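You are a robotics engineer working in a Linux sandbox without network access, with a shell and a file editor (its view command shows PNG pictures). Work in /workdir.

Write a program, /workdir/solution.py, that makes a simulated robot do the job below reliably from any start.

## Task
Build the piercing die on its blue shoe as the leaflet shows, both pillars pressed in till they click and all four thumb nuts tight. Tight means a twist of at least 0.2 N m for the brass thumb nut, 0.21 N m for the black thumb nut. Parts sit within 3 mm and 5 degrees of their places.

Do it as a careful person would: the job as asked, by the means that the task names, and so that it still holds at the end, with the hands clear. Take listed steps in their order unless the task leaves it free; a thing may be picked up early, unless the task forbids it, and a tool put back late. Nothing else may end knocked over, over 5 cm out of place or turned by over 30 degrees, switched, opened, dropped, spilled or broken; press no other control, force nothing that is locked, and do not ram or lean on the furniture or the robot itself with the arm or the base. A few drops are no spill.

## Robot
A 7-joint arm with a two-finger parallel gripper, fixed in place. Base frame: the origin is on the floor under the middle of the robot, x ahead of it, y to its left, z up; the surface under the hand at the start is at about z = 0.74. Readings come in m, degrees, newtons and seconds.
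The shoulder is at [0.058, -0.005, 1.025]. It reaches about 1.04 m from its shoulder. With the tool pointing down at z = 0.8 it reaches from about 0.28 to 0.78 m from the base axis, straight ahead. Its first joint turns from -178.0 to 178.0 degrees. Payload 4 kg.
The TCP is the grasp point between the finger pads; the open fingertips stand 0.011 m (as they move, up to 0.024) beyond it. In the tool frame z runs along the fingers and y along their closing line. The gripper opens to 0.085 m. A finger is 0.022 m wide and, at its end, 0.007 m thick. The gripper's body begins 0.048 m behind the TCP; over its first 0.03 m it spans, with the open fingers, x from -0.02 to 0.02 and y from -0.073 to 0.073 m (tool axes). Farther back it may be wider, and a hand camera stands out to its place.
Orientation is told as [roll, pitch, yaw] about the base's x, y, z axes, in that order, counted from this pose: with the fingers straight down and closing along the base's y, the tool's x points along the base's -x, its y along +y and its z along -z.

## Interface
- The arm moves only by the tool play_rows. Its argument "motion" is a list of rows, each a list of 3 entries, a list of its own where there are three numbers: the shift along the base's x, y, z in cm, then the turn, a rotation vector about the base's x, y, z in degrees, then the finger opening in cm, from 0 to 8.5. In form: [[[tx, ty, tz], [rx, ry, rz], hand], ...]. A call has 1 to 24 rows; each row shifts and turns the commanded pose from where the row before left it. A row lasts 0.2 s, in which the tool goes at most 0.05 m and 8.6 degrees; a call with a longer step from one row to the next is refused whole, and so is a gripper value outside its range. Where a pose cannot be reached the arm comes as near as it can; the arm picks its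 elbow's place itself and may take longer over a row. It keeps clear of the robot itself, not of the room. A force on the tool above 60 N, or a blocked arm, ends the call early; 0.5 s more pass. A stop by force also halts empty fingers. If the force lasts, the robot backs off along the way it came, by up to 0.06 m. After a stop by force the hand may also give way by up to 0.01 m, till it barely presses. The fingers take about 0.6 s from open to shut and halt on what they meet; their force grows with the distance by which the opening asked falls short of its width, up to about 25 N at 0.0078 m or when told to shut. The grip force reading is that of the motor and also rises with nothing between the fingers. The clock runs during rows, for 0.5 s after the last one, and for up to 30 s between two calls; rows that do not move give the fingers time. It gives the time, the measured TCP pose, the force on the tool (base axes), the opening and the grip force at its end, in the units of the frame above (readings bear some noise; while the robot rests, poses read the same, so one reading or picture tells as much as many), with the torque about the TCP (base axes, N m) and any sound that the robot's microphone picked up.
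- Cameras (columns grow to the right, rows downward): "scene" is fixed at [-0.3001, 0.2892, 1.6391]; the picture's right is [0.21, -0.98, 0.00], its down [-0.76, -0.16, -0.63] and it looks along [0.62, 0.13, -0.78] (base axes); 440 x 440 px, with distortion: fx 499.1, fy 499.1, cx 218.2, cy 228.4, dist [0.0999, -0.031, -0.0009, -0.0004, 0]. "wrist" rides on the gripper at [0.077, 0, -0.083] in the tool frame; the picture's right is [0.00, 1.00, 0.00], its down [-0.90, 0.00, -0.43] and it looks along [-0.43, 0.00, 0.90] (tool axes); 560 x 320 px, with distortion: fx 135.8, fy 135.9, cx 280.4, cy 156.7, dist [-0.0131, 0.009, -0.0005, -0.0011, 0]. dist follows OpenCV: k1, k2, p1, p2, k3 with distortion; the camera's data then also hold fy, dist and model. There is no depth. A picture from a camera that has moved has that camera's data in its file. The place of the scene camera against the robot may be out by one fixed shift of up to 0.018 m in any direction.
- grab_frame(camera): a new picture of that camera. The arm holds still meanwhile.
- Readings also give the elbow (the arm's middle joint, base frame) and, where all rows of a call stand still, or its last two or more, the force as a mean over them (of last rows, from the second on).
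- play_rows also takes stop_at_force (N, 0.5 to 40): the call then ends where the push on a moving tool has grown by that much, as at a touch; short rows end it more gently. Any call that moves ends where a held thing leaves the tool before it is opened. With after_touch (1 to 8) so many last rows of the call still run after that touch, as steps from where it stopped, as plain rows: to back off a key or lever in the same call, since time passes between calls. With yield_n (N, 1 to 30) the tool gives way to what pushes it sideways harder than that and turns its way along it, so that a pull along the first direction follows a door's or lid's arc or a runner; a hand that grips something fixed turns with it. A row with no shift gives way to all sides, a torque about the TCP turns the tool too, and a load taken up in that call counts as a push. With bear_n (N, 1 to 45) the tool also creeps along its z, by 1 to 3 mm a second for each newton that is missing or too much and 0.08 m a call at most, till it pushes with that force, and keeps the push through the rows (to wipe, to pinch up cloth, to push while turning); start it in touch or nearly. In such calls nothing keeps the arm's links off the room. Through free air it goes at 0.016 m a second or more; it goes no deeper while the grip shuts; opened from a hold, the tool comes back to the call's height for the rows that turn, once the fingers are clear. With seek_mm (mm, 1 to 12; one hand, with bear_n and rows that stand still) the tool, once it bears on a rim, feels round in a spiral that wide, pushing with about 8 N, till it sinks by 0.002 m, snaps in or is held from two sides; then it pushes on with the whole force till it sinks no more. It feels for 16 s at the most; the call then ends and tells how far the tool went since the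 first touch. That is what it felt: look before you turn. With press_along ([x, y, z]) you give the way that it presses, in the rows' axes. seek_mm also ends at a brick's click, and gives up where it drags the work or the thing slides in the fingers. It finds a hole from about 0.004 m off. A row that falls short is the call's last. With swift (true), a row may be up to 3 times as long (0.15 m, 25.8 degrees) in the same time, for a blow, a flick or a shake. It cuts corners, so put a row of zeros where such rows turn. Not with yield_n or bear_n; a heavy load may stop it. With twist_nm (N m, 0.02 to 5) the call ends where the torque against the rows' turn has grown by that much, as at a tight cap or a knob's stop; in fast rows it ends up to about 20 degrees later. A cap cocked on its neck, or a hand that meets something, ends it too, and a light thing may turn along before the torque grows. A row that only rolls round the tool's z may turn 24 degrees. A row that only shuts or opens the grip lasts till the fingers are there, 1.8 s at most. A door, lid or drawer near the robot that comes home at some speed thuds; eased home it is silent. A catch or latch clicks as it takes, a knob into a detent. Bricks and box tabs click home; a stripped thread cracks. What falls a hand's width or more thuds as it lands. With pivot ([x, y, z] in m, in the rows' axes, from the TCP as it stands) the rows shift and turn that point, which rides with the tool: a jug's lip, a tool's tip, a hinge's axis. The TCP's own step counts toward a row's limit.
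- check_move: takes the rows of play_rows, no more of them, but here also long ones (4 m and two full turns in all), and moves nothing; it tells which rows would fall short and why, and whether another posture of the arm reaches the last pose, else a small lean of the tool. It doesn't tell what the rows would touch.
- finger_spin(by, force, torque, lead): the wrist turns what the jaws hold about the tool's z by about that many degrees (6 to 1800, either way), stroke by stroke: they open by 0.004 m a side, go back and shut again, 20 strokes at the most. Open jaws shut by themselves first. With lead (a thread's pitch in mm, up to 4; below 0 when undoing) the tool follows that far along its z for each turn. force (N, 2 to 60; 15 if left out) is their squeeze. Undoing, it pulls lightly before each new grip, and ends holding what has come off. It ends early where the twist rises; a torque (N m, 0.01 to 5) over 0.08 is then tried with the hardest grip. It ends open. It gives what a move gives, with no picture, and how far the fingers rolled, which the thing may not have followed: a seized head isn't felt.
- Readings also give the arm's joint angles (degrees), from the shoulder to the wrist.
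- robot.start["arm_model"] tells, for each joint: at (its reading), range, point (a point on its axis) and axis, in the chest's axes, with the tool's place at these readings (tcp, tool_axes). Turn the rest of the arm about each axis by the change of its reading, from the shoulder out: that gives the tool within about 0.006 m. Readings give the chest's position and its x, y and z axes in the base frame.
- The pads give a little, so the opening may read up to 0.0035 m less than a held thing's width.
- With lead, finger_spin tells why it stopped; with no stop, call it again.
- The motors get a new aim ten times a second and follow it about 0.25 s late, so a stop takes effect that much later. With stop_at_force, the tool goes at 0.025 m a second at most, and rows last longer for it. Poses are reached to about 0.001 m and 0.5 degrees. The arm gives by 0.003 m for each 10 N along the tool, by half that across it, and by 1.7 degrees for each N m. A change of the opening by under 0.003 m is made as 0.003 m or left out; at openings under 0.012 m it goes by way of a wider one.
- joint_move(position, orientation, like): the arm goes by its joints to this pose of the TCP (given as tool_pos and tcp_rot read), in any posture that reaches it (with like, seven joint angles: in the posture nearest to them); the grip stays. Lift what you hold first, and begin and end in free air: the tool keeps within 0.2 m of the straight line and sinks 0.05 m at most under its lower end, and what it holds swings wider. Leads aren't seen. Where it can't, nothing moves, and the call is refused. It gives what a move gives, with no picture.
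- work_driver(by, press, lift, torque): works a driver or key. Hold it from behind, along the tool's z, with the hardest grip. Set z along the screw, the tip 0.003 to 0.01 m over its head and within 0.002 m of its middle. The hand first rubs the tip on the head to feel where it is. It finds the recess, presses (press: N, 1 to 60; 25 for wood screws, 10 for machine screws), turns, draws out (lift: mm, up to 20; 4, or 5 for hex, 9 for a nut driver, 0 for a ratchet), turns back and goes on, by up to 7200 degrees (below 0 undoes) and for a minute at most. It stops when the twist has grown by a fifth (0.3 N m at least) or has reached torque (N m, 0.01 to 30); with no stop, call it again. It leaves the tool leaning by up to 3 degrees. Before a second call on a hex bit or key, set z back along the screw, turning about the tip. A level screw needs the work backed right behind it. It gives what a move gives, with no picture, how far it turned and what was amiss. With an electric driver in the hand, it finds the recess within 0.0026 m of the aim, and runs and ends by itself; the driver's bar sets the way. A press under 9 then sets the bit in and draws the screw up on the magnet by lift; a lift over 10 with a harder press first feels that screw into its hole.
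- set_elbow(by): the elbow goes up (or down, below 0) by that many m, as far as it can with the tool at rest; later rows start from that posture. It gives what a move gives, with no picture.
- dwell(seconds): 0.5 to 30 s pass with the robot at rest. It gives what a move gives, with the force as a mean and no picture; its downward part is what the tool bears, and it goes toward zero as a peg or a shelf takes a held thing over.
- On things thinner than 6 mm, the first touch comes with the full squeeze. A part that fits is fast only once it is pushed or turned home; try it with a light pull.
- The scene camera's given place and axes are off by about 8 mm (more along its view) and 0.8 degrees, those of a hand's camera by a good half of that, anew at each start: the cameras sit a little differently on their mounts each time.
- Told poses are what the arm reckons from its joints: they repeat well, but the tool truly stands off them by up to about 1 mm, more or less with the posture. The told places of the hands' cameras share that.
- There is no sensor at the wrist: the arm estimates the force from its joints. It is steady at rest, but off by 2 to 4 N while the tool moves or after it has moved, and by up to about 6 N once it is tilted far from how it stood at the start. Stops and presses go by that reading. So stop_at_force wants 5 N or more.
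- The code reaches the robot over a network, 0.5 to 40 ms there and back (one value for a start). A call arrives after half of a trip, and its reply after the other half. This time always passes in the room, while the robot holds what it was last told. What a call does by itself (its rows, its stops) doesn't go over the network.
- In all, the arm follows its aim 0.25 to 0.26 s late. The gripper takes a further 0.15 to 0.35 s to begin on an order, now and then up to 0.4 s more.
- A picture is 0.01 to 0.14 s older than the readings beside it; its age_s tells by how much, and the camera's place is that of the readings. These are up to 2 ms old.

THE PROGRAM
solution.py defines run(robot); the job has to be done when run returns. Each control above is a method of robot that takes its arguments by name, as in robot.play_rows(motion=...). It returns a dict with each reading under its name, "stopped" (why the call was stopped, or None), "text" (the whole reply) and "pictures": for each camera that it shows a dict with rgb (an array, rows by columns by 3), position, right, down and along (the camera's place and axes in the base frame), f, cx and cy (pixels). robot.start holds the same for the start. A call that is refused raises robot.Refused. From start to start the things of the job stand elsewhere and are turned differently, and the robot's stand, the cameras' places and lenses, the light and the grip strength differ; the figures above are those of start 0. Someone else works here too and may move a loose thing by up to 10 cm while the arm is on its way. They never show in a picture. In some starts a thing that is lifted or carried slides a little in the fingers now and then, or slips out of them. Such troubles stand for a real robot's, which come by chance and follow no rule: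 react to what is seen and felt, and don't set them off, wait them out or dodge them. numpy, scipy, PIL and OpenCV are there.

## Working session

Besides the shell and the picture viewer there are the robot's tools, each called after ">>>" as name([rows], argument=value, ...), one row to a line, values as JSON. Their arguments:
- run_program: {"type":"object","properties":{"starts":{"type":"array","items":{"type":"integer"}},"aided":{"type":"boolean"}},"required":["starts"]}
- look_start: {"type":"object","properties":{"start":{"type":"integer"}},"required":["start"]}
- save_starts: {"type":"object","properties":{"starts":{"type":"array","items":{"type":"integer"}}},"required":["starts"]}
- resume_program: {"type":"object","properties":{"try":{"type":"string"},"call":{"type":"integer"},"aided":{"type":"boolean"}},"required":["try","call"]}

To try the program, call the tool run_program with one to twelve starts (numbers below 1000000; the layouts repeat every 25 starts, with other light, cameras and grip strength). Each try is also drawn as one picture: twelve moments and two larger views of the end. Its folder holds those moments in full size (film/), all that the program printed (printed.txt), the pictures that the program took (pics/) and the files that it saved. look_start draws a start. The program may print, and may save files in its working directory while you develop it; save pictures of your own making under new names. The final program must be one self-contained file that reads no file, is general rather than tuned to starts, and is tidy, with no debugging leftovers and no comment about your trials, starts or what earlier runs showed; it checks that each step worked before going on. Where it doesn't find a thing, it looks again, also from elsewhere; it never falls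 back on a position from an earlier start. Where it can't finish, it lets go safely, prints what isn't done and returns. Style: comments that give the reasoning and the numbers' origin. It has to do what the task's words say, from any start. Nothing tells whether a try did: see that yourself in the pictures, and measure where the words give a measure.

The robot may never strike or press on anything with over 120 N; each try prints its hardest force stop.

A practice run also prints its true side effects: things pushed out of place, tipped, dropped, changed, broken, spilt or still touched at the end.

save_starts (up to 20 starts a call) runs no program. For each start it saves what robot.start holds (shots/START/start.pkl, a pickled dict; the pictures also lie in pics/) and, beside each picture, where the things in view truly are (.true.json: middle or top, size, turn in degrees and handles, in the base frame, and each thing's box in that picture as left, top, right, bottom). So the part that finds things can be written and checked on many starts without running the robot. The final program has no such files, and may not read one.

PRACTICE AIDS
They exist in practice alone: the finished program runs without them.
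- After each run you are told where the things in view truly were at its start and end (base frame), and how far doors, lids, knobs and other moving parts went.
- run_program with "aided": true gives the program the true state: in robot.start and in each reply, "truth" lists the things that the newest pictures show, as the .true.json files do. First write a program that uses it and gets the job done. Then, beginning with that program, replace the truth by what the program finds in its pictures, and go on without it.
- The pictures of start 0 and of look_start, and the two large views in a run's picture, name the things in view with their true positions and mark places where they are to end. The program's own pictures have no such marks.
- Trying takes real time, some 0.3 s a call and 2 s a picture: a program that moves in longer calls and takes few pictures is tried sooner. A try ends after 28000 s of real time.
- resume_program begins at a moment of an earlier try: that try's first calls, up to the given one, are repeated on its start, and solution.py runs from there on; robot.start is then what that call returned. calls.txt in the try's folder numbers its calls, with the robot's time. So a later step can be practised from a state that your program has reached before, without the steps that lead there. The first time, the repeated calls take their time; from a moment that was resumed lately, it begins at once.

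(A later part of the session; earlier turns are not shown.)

```bash
cd /workdir; cat dev/src/a_head.py dev/src/b_arm.py
```

```text
"""Builds the piercing die on its blue shoe, in the order of the leaflet."""
import contextlib
import dataclasses
import functools
import itertools

import cv2
import numpy as np
from scipy import ndimage
from scipy.optimize import least_squares
from scipy.spatial.transform import Rotation

MM = 0.001
UP = np.array([0.0, 0.0, 1.0])
TOOL_DOWN = np.diag([-1.0, 1.0, -1.0])  # the tool's axes at roll = pitch = yaw = 0


class Trouble(Exception):
    """A step did not work out; the text says why."""


class Lost(Trouble):
    """A part cannot be found, so that trying again is of no use."""


def unit(v):
    v = np.asarray(v, float)
    return v / np.maximum(np.linalg.norm(v, axis=-1, keepdims=True), 1e-12)


def wrap(degrees):
    return (degrees + 180.0) % 360.0 - 180.0


def turn(axis, degrees):
    return Rotation.from_rotvec(unit(axis) * np.radians(degrees)).as_matrix()


def heading(v):
    return np.degrees(np.arctan2(v[1], v[0]))


def bearing(degrees):
    return np.array([np.cos(np.radians(degrees)), np.sin(np.radians(degrees)), 0.0])


def angle_between(a, b):
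    return np.degrees(np.arccos(np.clip(unit(a) @ unit(b), -1, 1)))


def swing(a, b):
    """The smallest rotation that takes direction a to direction b."""
    axis = np.cross(a, b)
    if np.linalg.norm(axis) < 1e-9:
        axis = np.cross(a, [0.6, 0.8, 0.0])
    return turn(axis, angle_between(a, b))


class Pose:
    """A rigid placement: rotation R, then shift p."""

    def __init__(self, p=(0, 0, 0), R=np.eye(3)):
        self.p, self.R = np.array(p, float), np.array(R, float)

    def __call__(self, points):
        return np.asarray(points, float) @ self.R.T + self.p

    def __matmul__(self, other):
        return Pose(self(other.p), self.R @ other.R)

    def inv(self):
        return Pose(-self.R.T @ self.p, self.R.T)

    def shifted(self, by):
        return Pose(self.p + by, self.R)

    def raised(self, by):
        return self.shifted(UP * by)

    def at_height(self, z):
        return self.raised(z - self.p[2])

    def nudged(self, step):
        """Shifted by step[:3] and turned by the rotation vector step[3:], both in its own axes."""
        return self @ Pose(step[:3], Rotation.from_rotvec(step[3:]).as_matrix())

    def angle_to(self, other):
        return np.degrees(Rotation.from_matrix(other.R @ self.R.T).magnitude())

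    @property
    def axis(self):
        return self.R[:, 2]

    @property
    def yaw(self):
        return heading(self.R[:, 0])

    @property
    def tilt(self):
        return angle_between(self.axis, UP)


def level(p, yaw=0.0):
    return Pose(p, turn(UP, yaw))
# ---------------------------------------------------------------------------------------------
# The arm
# ---------------------------------------------------------------------------------------------

CAMERA_AT = np.array([0.077, 0.0, -0.083])  # in the tool frame
SHOULDER = np.array([0.058, -0.005, 1.025])
UPPER_ARM, FOREARM = 0.4208, 0.3143
FULL_OPEN = 0.085
MOST_ROWS = 24
OUT_OF_REACH = "out of reach"
WRIST_RANGE = 140.0  # the last joint has +-175 degrees; the elbow's swing uses up to 30 of them
WRIST_REACH = (0.255, 0.725)  # by the arm model the wrist can be 0.245 to 0.735 m from the shoulder


def fingertip(width):
    """How far the fingertips stand beyond the TCP. They ride on a 57 mm link, which gives the
    11 mm (open) to 24 mm (nearly shut) of the data sheet."""
    return np.sqrt(0.0572 ** 2 - (width / 2 - 0.005) ** 2) - 0.0326


def tool_pose(p, yaw, pitch=0.0):
    """Fingers down. A positive pitch swings the fingertips towards the camera's side."""
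    return Pose(p, turn(UP, yaw) @ turn([0, 1, 0], pitch) @ TOOL_DOWN)


def tool_yaw(pose):
    """The yaw of a tool whose closing line is about level."""
    return heading(pose.R[:, 1]) - 90.0


def wrist_of(pose):
    """From the shoulder to the middle of the wrist, which lies 0.31 m behind the TCP."""
    return pose.p - 0.31 * pose.axis - SHOULDER


def wrist_angle(pose):
    """About what the last joint reads in this pose: 0 with the camera facing away from the base."""
    return wrap(tool_yaw(pose) - heading(wrist_of(pose)) - 180.0)


def stretch(pose):
    """How awkward the pose is for the arm with its elbow up, but for the last joint: about 0 at
    ease, infinite out of reach."""
    wrist = wrist_of(pose)
    out, reach = np.hypot(*wrist[:2]), np.linalg.norm(wrist)
    if not WRIST_REACH[0] < reach < WRIST_REACH[1] or out < 0.15:
        return np.inf
    rise = np.arctan2(wrist[2], out) + np.arccos((UPPER_ARM ** 2 + reach ** 2 - FOREARM ** 2) / (2 * UPPER_ARM * reach))
    bend = angle_between(wrist - UPPER_ARM * (np.cos(rise) * bearing(heading(wrist)) + np.sin(rise) * UP), pose.axis)
    if bend > 110:  # the sixth joint ends at 117 degrees
        return np.inf
    # A straight wrist makes its two roll joints spin against each other.
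    return 0.5 * max(1 - bend / 15, 0) + 20 * max(reach - WRIST_REACH[1] + 0.025, WRIST_REACH[0] + 0.025 - reach, 0)


def strain(pose):
    """The same with the last joint."""
    wound = abs(wrist_angle(pose)) / WRIST_RANGE
    return stretch(pose) + 0.4 * wound ** 4 if wound <= 1 else np.inf


def drawn_in(pose):
    """The pose, moved towards or away from the shoulder until the arm can get there."""
    outward = bearing(heading(wrist_of(pose)))
    nearby = (pose.shifted(outward * far * MM) for far in sorted(range(-300, 200, 4), key=abs))
    return next((other for other in nearby if stretch(other) < np.inf), pose)


def line(start, end, step, spin=None):
    """Poses from start to end, at most step and 8 degrees apart. The yaw changes by spin (the
    short way if None)."""
    if spin is None:
        spin = wrap(tool_yaw(end) - tool_yaw(start))
    rest = Rotation.from_matrix(start.R.T @ turn(UP, -spin) @ end.R).as_rotvec()
    count = int(np.ceil(max(np.linalg.norm(end.p - start.p) / step,
                            (abs(spin) + np.degrees(np.linalg.norm(rest))) / 8.0, 1e-3) - 1e-6))
    return [Pose(start.p + (end.p - start.p) * t,
                 turn(UP, spin * t) @ start.R @ Rotation.from_rotvec(rest * t).as_matrix())
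            for t in np.arange(1, count + 1) / count]


def within_reach(start, poses, step):
    """The way from start through the poses, drawn in where it has to be."""
    poses = [drawn_in(pose) for pose in poses]
    return [pose for a, b in zip([start] + poses, poses)
            for pose in (line(a, b, step) if np.linalg.norm(b.p - a.p) > 1.2 * step else [b])]


def sweep(start, end, step=0.04):
    """Like line, but on an arc round the base, and without crossing the last joint's stop."""
    arc = wrap(heading(wrist_of(end)) - heading(wrist_of(start)))
    spin = arc + wrist_angle(end) - wrist_angle(start)
    a, b = start.p - SHOULDER, turn(UP, -arc) @ (end.p - SHOULDER)
    length = np.linalg.norm(b - a) + np.radians(abs(arc)) * max(np.hypot(*a[:2]), np.hypot(*b[:2]))
    poses = line(start, end, step * max(np.linalg.norm(end.p - start.p), 1e-6) / max(length, 1e-6), spin)
    shares = np.arange(1, len(poses) + 1) / len(poses)
    return [Pose(SHOULDER + turn(UP, arc * t) @ (a + (b - a) * t), pose.R) for t, pose in zip(shares, poses)]


class Arm:
    """Moves to absolute poses by way of the relative rows, and keeps track of the commanded pose,
    which differs from the measured one while the tool bears on something."""

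    def __init__(self, robot):
        self.robot = robot
        self.opening, self.clicked = FULL_OPEN, False
        self._note(robot.start)

    def _note(self, reply, aim=None):
        rotation = Rotation.from_euler("xyz", reply["tcp_rot"], degrees=True).as_matrix()
        self.pose, self.width = Pose(reply["tool_pos"], rotation @ TOOL_DOWN), reply["width"]
        self.stopped = reply["stopped"] or (OUT_OF_REACH if OUT_OF_REACH in reply["text"] else None)
        self.clicked |= any(sound in str(reply.get("heard")) for sound in ("snap", "click"))
        self.aim = self.pose if aim is None or self.stopped else aim
        if DEBUG: self.reply, self.joints = reply, reply["joint angles"]

    def _rows(self, poses):
        rows, last = [], self.aim
        for pose in poses:
            spin = np.degrees(Rotation.from_matrix(pose.R @ last.R.T).as_rotvec())
            rows.append([((pose.p - last.p) * 100).tolist(), spin.tolist(), self.opening * 100])
            last = pose
        return rows

    def play(self, poses, **options):
        """Runs through the poses, a row each. True if nothing stopped it."""
        for first in range(0, len(poses), MOST_ROWS):
            part = poses[first:first + MOST_ROWS]
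            self._note(self.robot.play_rows(motion=self._rows(part), **options), part[-1])
            if self.stopped:
                return False
        return True

    def follow(self, poses):
        """Runs through the poses, which lie in free air, and comes to rest. The joints stick and
        slip by 0.5 mm round the commanded pose, so the reading only gets a share in its estimate."""
        if not self.play(poses + poses[-1:] * 2):
            raise Trouble(f"the arm was held up ({self.stopped})")
        miss = self.pose.p - self.aim.p
        if np.linalg.norm(miss) > 8 * MM:
            raise Trouble("the arm was held up")
        lag = Rotation.from_matrix(self.pose.R @ self.aim.R.T).as_rotvec()
        self.aim = Pose(self.aim.p + 0.35 * miss, Rotation.from_rotvec(0.35 * lag).as_matrix() @ self.aim.R)

    def move(self, end, step=0.02):
        self.follow(line(self.aim, end, step))

    def jump(self, pose):
        """Goes to a pose high over the table by the joints, into a posture with the elbow on top."""
        like = [heading(wrist_of(pose)), 20, 0, 90, 0, 70, wrist_angle(pose)]
        angles = Rotation.from_matrix(pose.R @ TOOL_DOWN).as_euler("xyz", degrees=True)
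        try:
            self._note(self.robot.joint_move(position=pose.p.tolist(), orientation=angles.tolist(), like=like))
        except self.robot.Refused:
            self.play(within_reach(self.aim, sweep(self.aim, pose), 0.04))

    def feel(self, z, force=6.0, step=2 * MM):
        """Goes straight up or down to z, or till the force has changed by that much. True if it was
        stopped. The force reading jumps by several newtons in free air too, so a stop only counts
        when the next one comes at the same height."""
        column = self.aim
        for _ in range(4):
            before = self.pose.p[2]
            rows = line(self.aim, column.at_height(z), max(step, abs(z - self.aim.p[2]) / (MOST_ROWS - 1)))
            if self.play(rows, stop_at_force=force):
                return False
            if "row's line" not in self.stopped:
                break
            self.aim = column.at_height(self.pose.p[2])
            if abs(self.pose.p[2] - before) < MM:
                break
        return True

    def press(self, force):
        """Pushes down by that force. The arm gives by about 0.5 mm for each newton."""
        self.feel(self.pose.p[2] - (3 + 0.6 * force) * MM, force, MM)

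    def seek(self, reach_mm, force):
        """Bears down and feels round for a hole."""
        self._note(self.robot.play_rows(motion=self._rows([self.aim] * 3), bear_n=force, seek_mm=reach_mm,
                                        press_along=[0, 0, -1]))

    def roll(self, degrees, step=13.0, lead=0.0, **options):
        """Turns the tool about its own axis, clockwise from above, and sinks by lead for each turn.
        True if it got round. Rows of over 13 degrees outrun the last joint and swing the elbow."""
        angles = np.linspace(0, degrees, int(np.ceil(abs(degrees) / step)) + 1)[1:]
        return self.play([self.aim @ level(UP * lead * angle / 360, angle) for angle in angles], **options)

    def grip(self, opening):
        self.opening = float(np.clip(opening, 0.0, FULL_OPEN))
        self.play([self.aim])
```

```bash
cd /workdir; cat dev/src/i_scout.py dev/src/g_world.py
```

```text
# ---------------------------------------------------------------------------------------------
# Looking round
# ---------------------------------------------------------------------------------------------

# Eight views from 0.26 m cover the board; x and y in the shoe's frame.
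SURVEY = np.array([(110, 120), (330, 120), (330, -125), (110, -125),
                   (-110, -125), (-330, -125), (-330, 120), (-110, 120)]) * MM


class Scout:
    """Takes the hand round the workplace, and keeps the world up to date."""

    def __init__(self, robot):
        self.robot, self.arm = robot, Arm(robot)
        self.mount, self.wood, self.world = np.zeros(9), None, None
        self.load = None  # the part in the fingers, as a thing in the tool's frame

    def look(self):
        picture = self.robot.grab_frame(camera="wrist")["pictures"]["wrist"]
        view = View(picture, self.arm.pose, self.arm.width, self.mount)
        return view if self.wood is None else view.colours(self.wood)

    def travel(self, tool, opening):
        """Empty fingers only go to the opening once they are up, clear of what they were at."""
        arm = self.arm
        change = opening is not None and opening != arm.opening
        up, onward = self.world.route(arm.aim, tool, [arm.width] + [opening] * change, self.load)
        if change:
            arm.follow(up)
            up, arm.opening = [], opening
            if opening == 0:
                arm.grip(0.0)
        arm.follow(up + onward)

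    def go(self, tool, opening=None):
        """Travels to the pose. If the arm gets to a joint's end, it tries again from a fresh posture."""
        try:
            self.travel(tool, opening)
        except Trouble:
            if self.arm.stopped != OUT_OF_REACH:
                raise
            if DEBUG: print('   go again')
            self.rest()
            self.travel(tool, opening)

    def rest(self):
        """Takes the hand straight up, and to an easy pose in front of the shoe, over everything."""
        arm, z = self.arm, TABLE_TOP + 0.31
        arm.play(within_reach(arm.aim, line(arm.aim, arm.aim.at_height(max(z, arm.aim.p[2])), 0.03), 0.03))
        way = heading(self.world.shoe.pose.p if self.world else arm.aim.p)
        arm.jump(tool_pose(0.4 * bearing(way) + z * UP, way + 180))

    def look_from(self, tools):
        """A view from the first of the poses, or from as near as the arm gets, as a list that is
        empty if there is no pose."""
        for tool in tools:
            try:
                self.go(tool, FULL_OPEN)
            except Trouble:
                if self.arm.stopped != OUT_OF_REACH:
                    raise
            return [self.look()]
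        return []

    def find_shoe(self):
        """Looks down on the likeliest blue slabs in the scene camera's picture, then all round the
        base. From 0.34 m the fingers stay above everything on the table, the leaflet too."""
        scene = View(self.robot.grab_frame(camera="scene")["pictures"]["scene"])
        places = [rough.p for rough, _ in spot_shoe(scene, Grid(level((0.35, 0, 0)), (0.6, 0.85), 0.005), 3)]
        places += [0.55 * bearing(way) + UP * (TABLE_TOP + SHOE_RISE) for way in (0, 30, 60, 90, -30, -60, -90)]
        for place in places:
            for tool in itertools.islice(viewpoints(place, 0.34, [], about(heading(place) + 180), TABLE_TOP + 0.28), 1):
                self.arm.jump(tool)
                view = self.look()
                for rough, _ in spot_shoe(view, Grid(level(place), (0.3, 0.3), 0.003), 2):
                    shoe = fit_shoe(view, rough)
                    if shoe:
                        return shoe
        raise Trouble("the shoe is not to be seen")

    def touch(self, top, yaws):
        """Touches down on the point with the shut fingertips, and returns the height that they find."""
        tools = [tool_pose(top + UP * fingertip(0), yaw) for yaw in yaws]
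        others = [thing for thing in self.world.obstacles() if thing.distance(top) > 3 * MM]
        tool = min(tools, key=lambda tool: strain(tool) - 200 * hand_gap(tool.raised(3 * MM), 0, others, 5 * MM))
        self.go(tool.raised(0.025), 0.0)
        self.arm.feel(tool.p[2] - 0.025, step=3 * MM)
        return self.arm.pose.p[2] - fingertip(0)

    def sweep_board(self, again=0):
        """Views that cover the board. A further round looks from between the places of the last,
        with the hand turned. The fingers stay 3 cm over the pillars in the rack."""
        shoe, views = self.world.shoe.pose, []
        for place in SURVEY * (1, 1.25, 0.6)[again]:
            views += self.look_from(viewpoints(shoe(np.r_[place, -0.022]), 0.26, self.world.obstacles(),
                                               about(shoe.yaw - 90 + (0, 70, -70)[again]), shoe.p[2] + 0.143))
        return views

    def learn_the_workplace(self):
        shoe = self.find_shoe()
        shoe.pose = shoe.pose.at_height(TABLE_TOP + SHOE_RISE)
        self.world = world = World(shoe)
        outward = heading(shoe.pose.p - SHOULDER) + 180
        close = [view for yaw in (-120, -40, 40, 120) for view in self.look_from(
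            viewpoints(shoe.pose.p, 0.17, [], about(outward + yaw), shoe.pose.p[2] + 0.06))]
        # The front of the shoe's middle is bare, and the fingers pass between the studs.
        shoe.pose = shoe.pose.at_height(self.touch(shoe.pose((0, -0.02, 0)), shoe.pose.yaw + np.array([0, 180])))
        world.table.pose = shoe.pose.raised(-SHOE_RISE)
        self.wood = tint_of_wood(shoe, close)
        world.leaflet = find_leaflet(shoe, [view.colours(self.wood) for view in close])
        views = self.sweep_board()
        self.mount = calibrate(shoe, close + views)
        self.wood = tint_of_wood(shoe, views)
        for view in close + views:
            view.colours(self.wood)
        world.leaflet, world.board = find_leaflet(shoe, close), find_board(shoe, views)
        world.rack = find_rack(world.board, shoe, views)
        world.map_ground()
        self.sort_out(views)

    def follow_shoe(self, views):
        """The shoe lies loose on the board, so a mishap may have shifted it, with all that is on it."""
        world, shoe = self.world, self.world.shoe
        tries = [Thing(SHOE, shoe.pose @ level((0, 0, 0), yaw)) for yaw in np.arange(-6, 7, 1.5)]
        found, score = search(tries, views, lattice(0.03, 0.002), world.built)
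        pose, _ = refine(found, views, slack_of((2, 2, 0), (0, 0, 1)), world.built)
        if DEBUG: print('shoe', ((pose.p - shoe.pose.p) * 1000).round(1), round(wrap(pose.yaw - shoe.pose.yaw), 1), round(score, 2))
        if score > 0.35 and np.linalg.norm(pose(SHOE.corners) - shoe.pose(SHOE.corners), axis=1).max() > 2 * MM:
            shift = pose @ shoe.pose.inv()
            for thing in [shoe] + world.built:
                thing.pose = shift @ thing.pose
            world.map_ground()

    def missing(self):
        known = [thing.shape for thing in self.world.built + self.world.loose]
        return [part for part, places, _, _ in STEPS for _ in places[known.count(part):]]

    def study(self, rough):
        """Looks closely, from three sides, at what may be a missing part. Notes and returns it."""
        world = self.world
        parts = [part for part in dict.fromkeys(self.missing())
                 if alike_in_colour(part, rough.shape) and part.round == rough.shape.round]
        if not parts or any(overlap(rough, other) for other in world.loose):
            return None
        views = [view for tool in views_round(rough, world) for view in self.look_from([tool])]
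        thing, score = identify(parts, rough, world, views) if views else (None, 0.0)
        if DEBUG: print('study', rough.shape.name, '->', thing and (thing.shape.name, round(score, 2), (world.shoe.pose.inv()(thing.middle) * 1000).round(1), round(thing.pose.tilt, 1), round(heading(thing.pose.axis) - world.shoe.pose.yaw)))
        if score < 0.4:
            world.phantoms.append(rough)
            return None
        world.loose.append(thing)
        return thing

    def sort_out(self, views):
        """Drops the loose things that the views no longer show, and looks for the missing ones."""
        world = self.world
        for thing in list(world.loose):
            near = best_views(views, thing.middle, 2)
            in_rack = not thing.shape.stands and thing.pose.tilt < 1
            if (top_shows(thing, near) if in_rack else
                    search([thing], near, lattice(0.002, MM), world.near(thing.middle, but=thing))[1]) < 0.38:
                world.loose.remove(thing)
        for rough in find_parts(self.missing(), world, views):
            self.study(rough)

    def look_for(self, part):
        """Searches the board, then more widely and from elsewhere, till one such part is known."""
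        self.world.phantoms = []
        for again in range(3):
            self.world.margin = 0.2 if again else 0.07
            self.sort_out(self.sweep_board(again))
            if any(thing.shape is part for thing in self.world.loose):
                return
        raise Lost(f"no {part.name} is to be seen")
# ---------------------------------------------------------------------------------------------
# The workplace, and the room that the hand needs in it
# ---------------------------------------------------------------------------------------------


def block_between(x, y, z):
    return np.array([np.mean(x), np.mean(y), np.ptp(x) / 2, np.ptp(y) / 2, 0.0, *z])


@functools.lru_cache(maxsize=None)
def hand_skin(width_mm):
    """Points on the hand (tool frame) at an opening, and the room to keep round each: little at
    the pads, whose place is known well, and more where the shape is only sketched."""
    pieces = [(block_between(x, side * np.array(y), z), spacing, room) for side in (1, -1)
              for (x, y, z), spacing, room in zip(finger_boxes(width_mm * MM), (4, 4, 5, 7, 7, 7, 10), (1, 1, 1.5, 2, 2, 2, 3))]
    pieces += [(rod(40, -135, -78), 12, 5), (rod(47, -360, -135), 20, 8),  # gripper's base, wrist
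               (box(32, 60, -140, -78, x=-46), 10, 5),  # the box on the base's back
               (box(66, 36, -135, -74, x=70), 10, 5), (box(40, 94, -165, -125, x=60), 14, 6)]  # the cameras
    skins = [skin_points(solid, spacing * MM) for solid, spacing, _ in pieces]
    return np.vstack(skins), np.repeat([room * MM for _, _, room in pieces], [len(skin) for skin in skins])


def gap(points, room, things, enough):
    """The least distance between the points and the things, less the room; at most enough."""
    least = enough
    for thing in things:
        near = np.sum((points - thing.middle) ** 2, 1) < (thing.shape.radius + enough + 0.008) ** 2
        if near.any():
            least = min(least, (thing.distance(points[near]) - room[near]).min())
    return least


def hand_at(tool, width, load=None):
    """Points on the hand and on its load (a thing in the tool's frame), and the room round each."""
    points, room = hand_skin(round(width / MM))
    if load is not None:
        points, room = np.vstack([points, load.pose(load.shape.skin)]), np.r_[room, 0 * load.shape.skin[:, 0]]
    return tool(points), room


def hand_gap(tool, width, things, enough, load=None):
    return gap(*hand_at(tool, width, load), things, enough)


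def lowest(tool, width, load=None):
    return hand_at(tool, width, load)[0][:, 2].min()


class World:
    """What is known of the things on the table."""

    def __init__(self, shoe):
        self.shoe = shoe
        self.table = Thing(TABLE, shoe.pose.raised(-SHOE_RISE))
        self.board = self.rack = self.leaflet = self.ground = None
        self.built, self.loose = [], []
        self.phantoms = []  # things that seemed to be there until they were seen from close by
        self.margin = 0.07  # how far off the board parts are looked for

    def standing(self):
        return [thing for thing in (self.shoe, self.rack, self.leaflet) if thing] + self.built + self.loose

    def near(self, point, but=None):
        return [thing for thing in self.standing() if thing is not but and thing.distance(point) < 0.1]

    def obstacles(self, but=None):
        return [thing for thing in [self.table, self.board] + self.standing() if thing and thing is not but]

    def map_ground(self):
        self.ground = Ground(self.board.pose, self.table.pose.p[2], [self.board, self.shoe, self.rack] + self.built)

    def route(self, start, end, widths, load=None):
        """The poses up, and those across and down again, for a hand with any of the widths. The way
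        across is as low as leaves 15 mm round the hand and its load, but over the tallest loose
        part (55 mm), wherever that has been put."""
        things, step = self.obstacles(), 0.025 if load else 0.04
        floor = self.shoe.pose.p[2] + 0.043
        lows = [pose.p[2] + max(floor - lowest(pose, min(widths), load), 0) for pose in (start, end)]
        best = (-np.inf, None, None)
        for z in np.arange(min(lows), max(lows) + 0.22, 0.015):
            first = drawn_in(start.at_height(max(z, lows[0])))
            across = within_reach(first, sweep(first, drawn_in(end.at_height(max(z, lows[1]))), step), step)
            room = min(hand_gap(pose, width, things, 0.015, load) for width in widths
                       for a, b in zip([first] + across, across) for pose in line(a, b, 0.02))
            best = max(best, (room, first, across), key=lambda entry: entry[0])
            if room >= 0.015:
                break
        _, first, across = best
        up = within_reach(start, line(start, start.at_height(first.p[2]), step), step)
        down = within_reach(across[-1], line(end.at_height(across[-1].p[2]), end, step), step)
        # A row of rest keeps the arm, which follows 0.25 s late, from cutting a corner.
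        return up + up[-1:], across + across[-1:] * bool(down) + down

    def free_spots(self, but=None):
        """Places on the board with 5 cm of room all round, those in easy reach and near but first."""
        spots = self.board.pose(box_corners(np.arange(-0.36, 0.37, 0.02), np.arange(-0.14, 0.15, 0.02), [0]))
        room = np.min([thing.distance(spots + 0.01 * UP) for thing in self.standing() if thing is not but], 0)
        out = np.hypot(*(spots - SHOULDER)[:, :2].T)
        cost = 3 * np.maximum(np.abs(out - 0.48) - 0.07, 0) - 4 * np.minimum(room, 0.08)
        if but is not None:
            cost += 0.3 * np.linalg.norm(spots - but.middle, axis=1)
        chosen = []
        for i in np.argsort(cost):
            if room[i] > 0.035 and all(np.linalg.norm(spots[i] - other) > 0.07 for other in chosen):
                chosen.append(spots[i])
        return chosen[:4]
```

```bash
cd /workdir; cat dev/src/j_job.py
```

```text
# ---------------------------------------------------------------------------------------------
# Building
# ---------------------------------------------------------------------------------------------

HOSTS = {BUTTON: BLOCK, PUNCH: HOLDER, SHANK: HOLDER, BLACK_NUT: HOLDER}  # the others sit on the shoe
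THREAD_PITCH = 1.25 * MM  # M8
TRIES = 10


class Builder(Scout):
    def __init__(self, robot):
        super().__init__(robot)
        self.origin = None  # where the fingers took the load
        self.shunned = []  # grasps that have failed on the present part
        self.at_seat = False  # whether the present part may have been left at its seat

    def build(self):
        self.learn_the_workplace()
        for part, places, height, entry in STEPS:
            for place in places:
                self.install(Seat(part, place, height, entry))

    def install(self, seat):
        """Gets one part into its seat. After any mishap it looks at the seat and the board anew."""
        world, part, reason = self.world, seat.part, "it could not be taken in a way that fits"
        self.shunned, self.at_seat, self.arm.clicked, stale = [], False, False, False
        for _ in range(TRIES):
            try:
                if not (self.at_seat and self.recover_at(seat)):
                    if stale or not any(thing.shape is part for thing in world.loose):
                        stale = False
                        self.look_for(part)
                    if not self.fetch_and_fit(seat):
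                        continue
                world.built.append(Thing(part, world.shoe.pose @ seat.local))
                world.map_ground()
                return
            except Lost:
                raise
            except (Trouble, self.robot.Refused) as trouble:
                if DEBUG: print('TROUBLE', trouble)
                reason, stale = trouble, True
                self.let_go()
        raise Trouble(f"{part.name}: {reason}")

    def fetch_and_fit(self, seat):
        """Fits the handiest of the loose parts and returns True, or else moves one to where it
        can be taken better and returns False."""
        world = self.world
        things = [thing for thing in world.loose if thing.shape is seat.part]
        plans = [(plan, thing) for thing in things
                 for plan in [plan_carry(thing, world, at_seat(seat, world), seat.entry + 0.015, self.shunned)] if plan]
        if not plans:
            self.move_aside(things)
            return False
        (pick, put), thing = min(plans, key=lambda entry: sum(stop.cost for stop in entry[0]))
        if DEBUG: print('plan', seat.part.name, round(pick.cost, 1), round(put.cost, 1), 'lean', round(angle_between(pick.tool.axis, -UP)), round(angle_between(put.tool.axis, -UP)), 'wrist', round(wrist_angle(pick.tool)), round(wrist_angle(put.tool)))
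        self.take(thing, pick)
        self.lift()
        self.at_seat = True
        self.go(put.tool.raised(seat.entry + 0.012 - self.early(seat, put)))
        if seat.part in TIGHT:
            self.screw_on(seat)
        else:
            self.insert(seat, put)
        found, score = self.find_at(seat, [self.look()])
        # A button is let go before it is home, and shows too little of itself to be judged by eye.
        plain = seat.part is not BUTTON and (seat.part is not PILLAR or self.arm.clicked) and score > 0.38
        if not (plain and self.heights(seat, found).max() < 2.5 * MM) and abs(self.settle(seat, found)) > 2 * MM:
            raise Trouble("it is not home")
        return True

    def early(self, seat, put):
        """How far over its seat the plan lets go of the part."""
        return (put.tool @ put.hold.inv()).p[2] - self.world.shoe.pose(seat.local.p)[2]

    def move_aside(self, things):
        world = self.world
        for thing in things:
            plan = plan_carry(thing, world, set_aside(thing, world), 0.04, self.shunned)
            slide = plan is None and not thing.shape.round
            plan = plan_drag(thing, world) if slide else plan
            if plan:
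                break
        else:
            raise Trouble("the fingers have no room to take it")
        pick, put = plan
        if DEBUG: print('aside', thing.shape.name, round(pick.cost, 1), round(put.cost, 1), 'lean', round(angle_between(pick.tool.axis, -UP)), round(angle_between(put.tool.axis, -UP)), 'wrist', round(wrist_angle(pick.tool)), round(wrist_angle(put.tool)), 'tilt', round((put.tool @ put.hold.inv()).tilt))
        self.take(thing, pick)
        if slide:
            self.arm.move(self.arm.aim.shifted(put.tool.p - pick.tool.p), 4 * MM)
        else:
            self.lift()
            self.go(put.tool.raised(0.03))
            self.arm.feel(put.tool.p[2] + 6 * MM, 8, 5 * MM)
            self.arm.feel(put.tool.p[2] - 0.5 * MM)
        moved = Thing(thing.shape, self.arm.pose @ self.load.pose)
        self.release(put.opening)
        self.study(moved)

    def take(self, thing, pick):
        """Looks at the thing once more from just over it, as it may have been moved, and grips it."""
        arm, world, part = self.arm, self.world, thing.shape
        self.go(pick.tool.raised(HOVER), pick.opening)
        pose = seen_again(thing, world, self.look())
        world.loose.remove(thing)
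        if pose is None:
            raise Trouble("it is no longer where it was")
        tool = pose @ thing.pose.inv() @ pick.tool
        if DEBUG: print('take', ((pose.p - thing.pose.p) * 1000).round(1), 'joints', np.round(arm.joints))
        arm.move(tool.at_height(arm.aim.p[2]))
        self.shunned.append(tool)
        arm.feel(tool.p[2], 8, 4 * MM)
        if arm.pose.p[2] > tool.p[2] + 2.5 * MM:
            raise Trouble("the fingers met something on the way down")
        arm.grip(0.0)
        if DEBUG: print('grip', arm.width, ((arm.pose.p - tool.p) * 1000).round(1))
        # The pads give, so the opening reads up to 3.5 mm less than the part's width.
        if not -4 * MM < arm.width - part.width < 2 * MM:
            raise Trouble("the fingers did not close on it squarely")
        # Shutting centres and squares the part; along the pads it stays where it lay.
        off = arm.pose.inv() @ tool
        pitch = np.degrees(Rotation.from_matrix(off.R).as_rotvec()[1])
        self.load = Thing(part, Pose(off.p * [1, 0, 1], turn([0, 1, 0], pitch)) @ pick.hold.inv())
        self.origin = arm.aim
        tipped = thing.pose.tilt > 1
        self.gauge(self.look(), slack_of((1, 0.3, 0.5 if tipped else 0), (0, 2 if tipped else 0.3, 0)))

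    def gauge(self, view, slack, carried=False):
        """Corrects the load's place in the fingers from a view. One view tells little about how far
        away the load is, so that is only changed if the load has been carried and has clearly
        slid, which it does downwards, or has swung between the pads."""
        tool, load = self.arm.pose, self.load
        pads = tool @ Pose(UP * (fingertip(load.shape.width) - load.shape.depth / 2))
        held = Thing(load.shape, tool @ load.pose)
        if carried:
            pitches = np.arange(-30, 31, 3) if load.shape.round else np.arange(-10, 11, 2)
            tries = [Thing(load.shape, pads @ Pose(R=turn([0, 1, 0], pitch)) @ pads.inv() @ held.pose) for pitch in pitches]
            slides = (np.arange(-1, 2)[:, None, None] * tool.R[:, 0] - np.arange(14)[:, None] * UP).reshape(-1, 3) * MM
            slid, score = search(tries, [view], slides)
            before = search([held], [view], box_corners(np.arange(-1, 2), [0], np.arange(-1, 3)) @ tool.R.T * MM)[1]
            if DEBUG: print('slide', round(score, 2), round(before, 2), ((slid.middle - held.middle) @ tool.R * 1000).round(1), round(slid.pose.angle_to(held.pose)), 'SLID' * bool(score > before + 0.06))
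            if score > before + 0.06:
                held, slack = slid, np.maximum(slack, slack_of((0.5, 0, 1), (0, 2, 0)))
        pose, share = refine(held, [view], slack, self.world.near(pads.p), (2, 1.5), pads)
        if DEBUG: print('gauge', ((pose(load.shape.middle) - tool(load.middle)) @ tool.R * 1000).round(1), round(pose.angle_to(tool @ load.pose), 1), round(share, 2))
        load.pose = tool.inv() @ pose

    def lift(self):
        """Straight up, which also draws a part out of its hole. The heaviest part weighs 8 N."""
        if self.arm.feel(self.arm.aim.p[2] + 0.04, 20, 5 * MM):
            raise Trouble("it does not come up" if self.holding() else "it slipped out of the fingers")

    def holding(self):
        return self.load is not None and self.arm.opening == 0 and self.arm.width > self.load.shape.width - 5 * MM

    def release(self, opening, rise=0.04):
        self.arm.grip(opening)
        self.load = None
        self.arm.play(line(self.arm.aim, self.arm.aim.raised(0.012), 6 * MM))
        self.arm.move(drawn_in(self.arm.aim.raised(rise - 0.012)))

    def let_go(self):
        """Puts a held part back where it came from, unless it is stuck, and takes the hand away."""
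        arm = self.arm
        arm.grip(arm.opening)
        if self.holding() and not arm.feel(arm.aim.p[2] + 0.03, 20, 5 * MM):
            with contextlib.suppress(Trouble, self.robot.Refused):
                self.go(self.origin.raised(0.04))
            if arm.feel(self.origin.p[2]) and self.holding() and not self.load.shape.stands:
                arm.seek(3, 8)
        arm.grip(max(arm.width + 7 * MM, arm.opening))
        self.load = None
        self.rest()

    def seat_in(self, seat, views, load=()):
        """The seat's pose as the views have it, from the edges of what it lies on."""
        world = self.world
        host = next((thing for thing in world.built if thing.shape is HOSTS.get(seat.part)), world.shoe)
        seen, share = refine(host, views, slack_of((1.5, 1.5, 0.5), (0, 0, 0.5)), [world.shoe, *world.built, *load])
        if DEBUG: print('aim', (((seen @ host.pose.inv() @ world.shoe.pose @ seat.local).p - world.shoe.pose(seat.local.p)) @ world.shoe.pose.R * 1000).round(1), round(wrap(seen.yaw - host.pose.yaw), 2), round(share, 2), [round(t.pose.tilt, 1) for t in load])
        return seen @ host.pose.inv() @ world.shoe.pose @ seat.local

    def aim_at(self, seat):
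        """The tool pose that puts the load on its seat. One view shows both, so the errors of the
        camera and of the arm's posture cancel."""
        part, view = seat.part, self.look()
        if not self.holding():
            raise Trouble("it slipped out of the fingers")
        self.gauge(view, slack_of((0.5, 0.3, 0), (0, 0.7, 0)), carried=True)
        held = Thing(part, self.arm.pose @ self.load.pose)
        target = self.seat_in(seat, [view], [held])
        if part.round:
            target.R = swing(held.pose.axis, UP) @ held.pose.R
        elif abs(wrap(target.yaw - held.pose.yaw)) > 90:
            target = target @ level((0, 0, 0), 180)
        return target @ self.load.pose.inv()

    def insert(self, seat, put):
        """Lowers the load into its seat. Where it lands on a rim, it feels round for the hole."""
        arm, part, early = self.arm, seat.part, self.early(seat, put)
        for _ in range(3):
            tool = self.aim_at(seat)
            # A part that is let go early stops there; the others go down till they bear.
            end = tool.p[2] + (early if early > MM else -3 * MM)
            near = tool.p[2] + early + (4 * MM if part is not BUTTON else 2 * MM)
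            arm.clicked = False
            arm.move(tool.at_height(max(arm.aim.p[2], tool.p[2] + seat.entry + 6 * MM)))
            arm.move(tool.raised(seat.entry + 6 * MM), 0.01)
            if not arm.feel(tool.p[2] + seat.entry - 5 * MM):
                arm.feel(end, 7, 3 * MM)
            if DEBUG: print('down', round((arm.pose.p[2] - tool.p[2]) * 1000, 1), ((arm.pose.p - tool.p) * 1000).round(1)[:2], np.round(arm.reply['wrist_force']))
            for reach in (2, 4):
                if arm.pose.p[2] > near and self.holding():
                    arm.seek(reach, 11)
                    if DEBUG: print('seek', round((arm.pose.p[2] - tool.p[2]) * 1000, 1), ((arm.pose.p - tool.p) * 1000).round(1)[:2], arm.stopped)
                    if near < arm.pose.p[2] < tool.p[2] + seat.entry - 2 * MM:
                        arm.feel(end, 10)
            if not self.holding():
                raise Trouble("it slipped out of the fingers")
            # A button that has drawn the hand far aside is not in its hole but cocked in the mouth.
            cocked = part is BUTTON and np.hypot(*(arm.pose.p - tool.p)[:2]) > 3.5 * MM
            if arm.pose.p[2] <= near and not cocked:
                break
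            if arm.feel(tool.p[2] + seat.entry + 0.012, 20, 5 * MM):
                raise Trouble("it has jammed")
        else:
            raise Trouble("it does not go in")
        if part is PILLAR and not arm.clicked:
            arm.press(28)  # such a fit takes up to 24 N
            if DEBUG: print('press', round((arm.pose.p[2] - tool.p[2]) * 1000, 1), arm.clicked, np.round(arm.reply['wrist_force']))
        self.release(put.opening)

    def find_at(self, seat, views):
        """The part as it is at its seat, where it may stand high or, if a plate, cocked on its
        studs, and the score."""
        world, part = self.world, seat.part
        known = world.shoe.pose @ seat.local
        home = self.seat_in(seat, views, [Thing(part, known)])
        # Each step of the pitch moves a plate's ends by 2 mm.
        pitches = [0] if part.round else np.arange(-4, 5) * np.degrees(2 * MM / part.high[0])
        # The search starts 1 mm up, so that the block does not hide a flush button's rim.
        tries = [Thing(part, home @ Pose(UP * MM, turn([0, 1, 0], pitch))) for pitch in pitches]
        shifts = box_corners(*[np.arange(-1, 2) * 0.5 * MM] * 2, np.arange(-2, seat.entry / MM + 2) * MM)
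        found, score = search(tries, views, shifts, world.built + [world.shoe])
        if DEBUG: print('seated', round(score, 2), ((found.pose.p - home.p) * 1000).round(1), round(found.pose.tilt, 1))
        return Thing(part, known @ home.inv() @ found.pose), score

    def recover_at(self, seat):
        """After a mishap: True if the part is at its seat and could be got home. If it is there
        but will not go home, it counts as loose again."""
        world, part = self.world, seat.part
        tools = views_round(Thing(part, world.shoe.pose @ seat.local), world)
        views = [view for tool in tools for view in self.look_from([tool])]
        if not views:
            return False
        self.follow_shoe(views)
        home = world.shoe.pose @ seat.local
        found, score = self.find_at(seat, views)
        if score < 0.3 or part is BUTTON and top_shows(found, views) < 0.4:
            return False
        world.loose = [thing for thing in world.loose if not overlap(thing, found)]
        if part in TIGHT and score > 0.45:
            left = max(found.pose.p[2] - home.p[2], 0)
            tool = tool_pose(home.p + UP * (left + part.foot + fingertip(part.width)), heading(home.p - SHOULDER) + 180)
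            self.go(tool.raised(0.04), part.width + 0.012)
            self.arm.feel(tool.p[2])
            self.run_down(part, home.p, left)
            found, _ = self.find_at(seat, [self.look()])
        height = self.settle(seat, found)
        if height > 2 * MM:
            found.pose = found.pose.raised(height - self.heights(seat, found).max())
            world.loose.append(found)
            if part.stands:
                self.move_aside([found])
        return abs(height) <= 2 * MM and (part not in TIGHT or score > 0.45)

    def heights(self, seat, found):
        """How far each of the part's touch points is over its place, as found."""
        spots = touch_points(seat.part)
        return (found.pose(spots) - (self.world.shoe.pose @ seat.local)(spots))[:, 2]

    def settle(self, seat, found):
        """Feels with the fingertips how high the part stands over its seat (far below 0 if it is
        not there), and presses it home if it has gone in at all. A cocked plate comes free when
        its high end is pressed. Returns the height that is left."""
        arm, part, home = self.arm, seat.part, self.world.shoe.pose @ seat.local
        highs = np.maximum(self.heights(seat, found), 0)
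        if part is SPRING:
            return max(highs[0] - 2 * MM, 0)  # by eye, which is good to 2 mm; the pillar is in the fingers' way
        for force in (25, 40):
            for i in np.argsort(-highs):
                top = home(touch_points(part)[i])
                highs[i] = self.touch(top + UP * max(highs[i], 0), range(0, 360, 15)) - top[2]
                if DEBUG: print('touched', round(highs[i] * 1000, 1))
                if (-2 * MM if part is PILLAR and not arm.clicked else 1.2 * MM) < highs[i] < seat.entry - 4 * MM:
                    arm.press(force)
                    highs[i] = arm.pose.p[2] - fingertip(0) - top[2]
                    if DEBUG: print('pressed', round(highs[i] * 1000, 1), arm.clicked)
            if highs.max() < 1.5 * MM and (part is not PILLAR or arm.clicked):
                break
        return highs.max()

    def screw_on(self, seat):
        """Starts the nut on its stud, and runs it down."""
        arm = self.arm
        for wobble in np.array([0.6, 1.3, 2.0]) * MM:
            tool = self.aim_at(seat)
            axis = tool(self.load.pose.p)
            arm.move(tool.raised(seat.entry + 5 * MM), 0.01)
            arm.feel(tool.p[2] + 2 * MM, 5, MM)
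            if DEBUG: print('nut down', round((arm.pose.p[2] - tool.p[2]) * 1000, 1), ((arm.pose.p - tool.p) * 1000).round(1)[:2], np.round(arm.reply['wrist_force']), self.load.pose.p.round(4))
            # The first stroke is about the nut's own axis, which circles a little to find the stud's tip.
            stroke = wrist_angle(arm.aim) + WRIST_RANGE
            circling = [(stroke * t, wobble * np.sin(np.pi * t) * bearing(1080 * t)) for t in np.arange(1, 37) / 36]
            arm.play([level(axis + aside - UP * THREAD_PITCH * angle / 360, -angle) @ Pose(-axis) @ arm.aim
                      for angle, aside in circling])
            arm.feel(tool.p[2] + 2 * MM, 5, MM)
            if DEBUG: print('first stroke', round((arm.pose.p[2] - tool.p[2]) * 1000, 1), np.round(arm.reply['wrist_force']))
            # A nut that is on does not let itself be pushed aside. (A pull would lift the holder.)
            start, before = arm.aim, arm.pose.p
            arm.play(line(start, start @ Pose((0, 4 * MM, 0)), 2 * MM))
            caught = np.linalg.norm(arm.pose.p - before) < 1.8 * MM
            if DEBUG: print('nudge', ((arm.pose.p - before) * 1000).round(1), caught, np.round(arm.reply['wrist_force']))
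            if not self.holding():
                raise Trouble("it slipped out of the fingers")
            if caught and start.p[2] - tool.p[2] < seat.entry + 2 * MM:
                arm.move(start)
                self.load = None
                return self.run_down(seat.part, axis, start.p[2] - tool.p[2])
            if arm.feel(tool.p[2] + seat.entry + 0.012, 15):
                break
            arm.roll(-stroke)
        raise Trouble("its thread does not catch")

    def run_down(self, part, axis, left):
        """Turns the nut, which has about `left` to go, down its stud in strokes till it is tight.
        The twist reading wanders by 0.1 N m, so it asks for more than the task does, and only
        believes it when three strokes in a row, each from a new grip, are stopped by it."""
        arm, opening, stops = self.arm, part.width + 6 * MM, 0
        for _ in range(24):
            arm.grip(opening)
            if wrist_angle(arm.aim) < -80:
                arm.roll(wrist_angle(arm.aim) - WRIST_RANGE)
            # The tool is on the stud's axis, with the fingertips at the foot of the nut's rim.
            centre = axis + UP * (part.foot + fingertip(part.width) + max(left, 0))
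            arm.play([Pose(centre, swing(arm.aim.axis, -UP) @ arm.aim.R)] * 2)
            arm.grip(0.0)
            if arm.width < part.width - 5 * MM:
                raise Trouble("it is not on its stud")
            before = wrist_angle(arm.aim)
            free = arm.roll(before + WRIST_RANGE, 8 if stops else 13, THREAD_PITCH, twist_nm=TIGHT[part] + 0.07)
            turned = before - wrist_angle(arm.aim)
            left -= THREAD_PITCH * turned / 360
            stops = 0 if free else stops + 1 if turned < 45 else 1
            if DEBUG: print('stroke', round(left * 1000, 1), round(before), round(turned), stops, arm.reply['torque'][2], np.round(arm.reply['wrist_force']), np.round(arm.joints), arm.width, arm.reply['grip_force'])
            if stops == 3:
                # A last pinch takes it to where the pads slip, at about 0.4 N m.
                arm.roll(15, 5)
                if DEBUG: print('pinch', arm.reply['torque'][2])
                return self.release(opening)
        raise Trouble("it does not get tight")


def run(robot):
    builder = Builder(robot)
    try:
        builder.build()
        print("The die is built.")
    except (Trouble, robot.Refused) as trouble:
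        built = builder.world.built if builder.world else []
        parts = [part.name for part, places, _, _ in STEPS for _ in places][len(built):]
        print(f"Stopped: {trouble}. Not fitted: {', '.join(parts)}.")
    builder.let_go()
```

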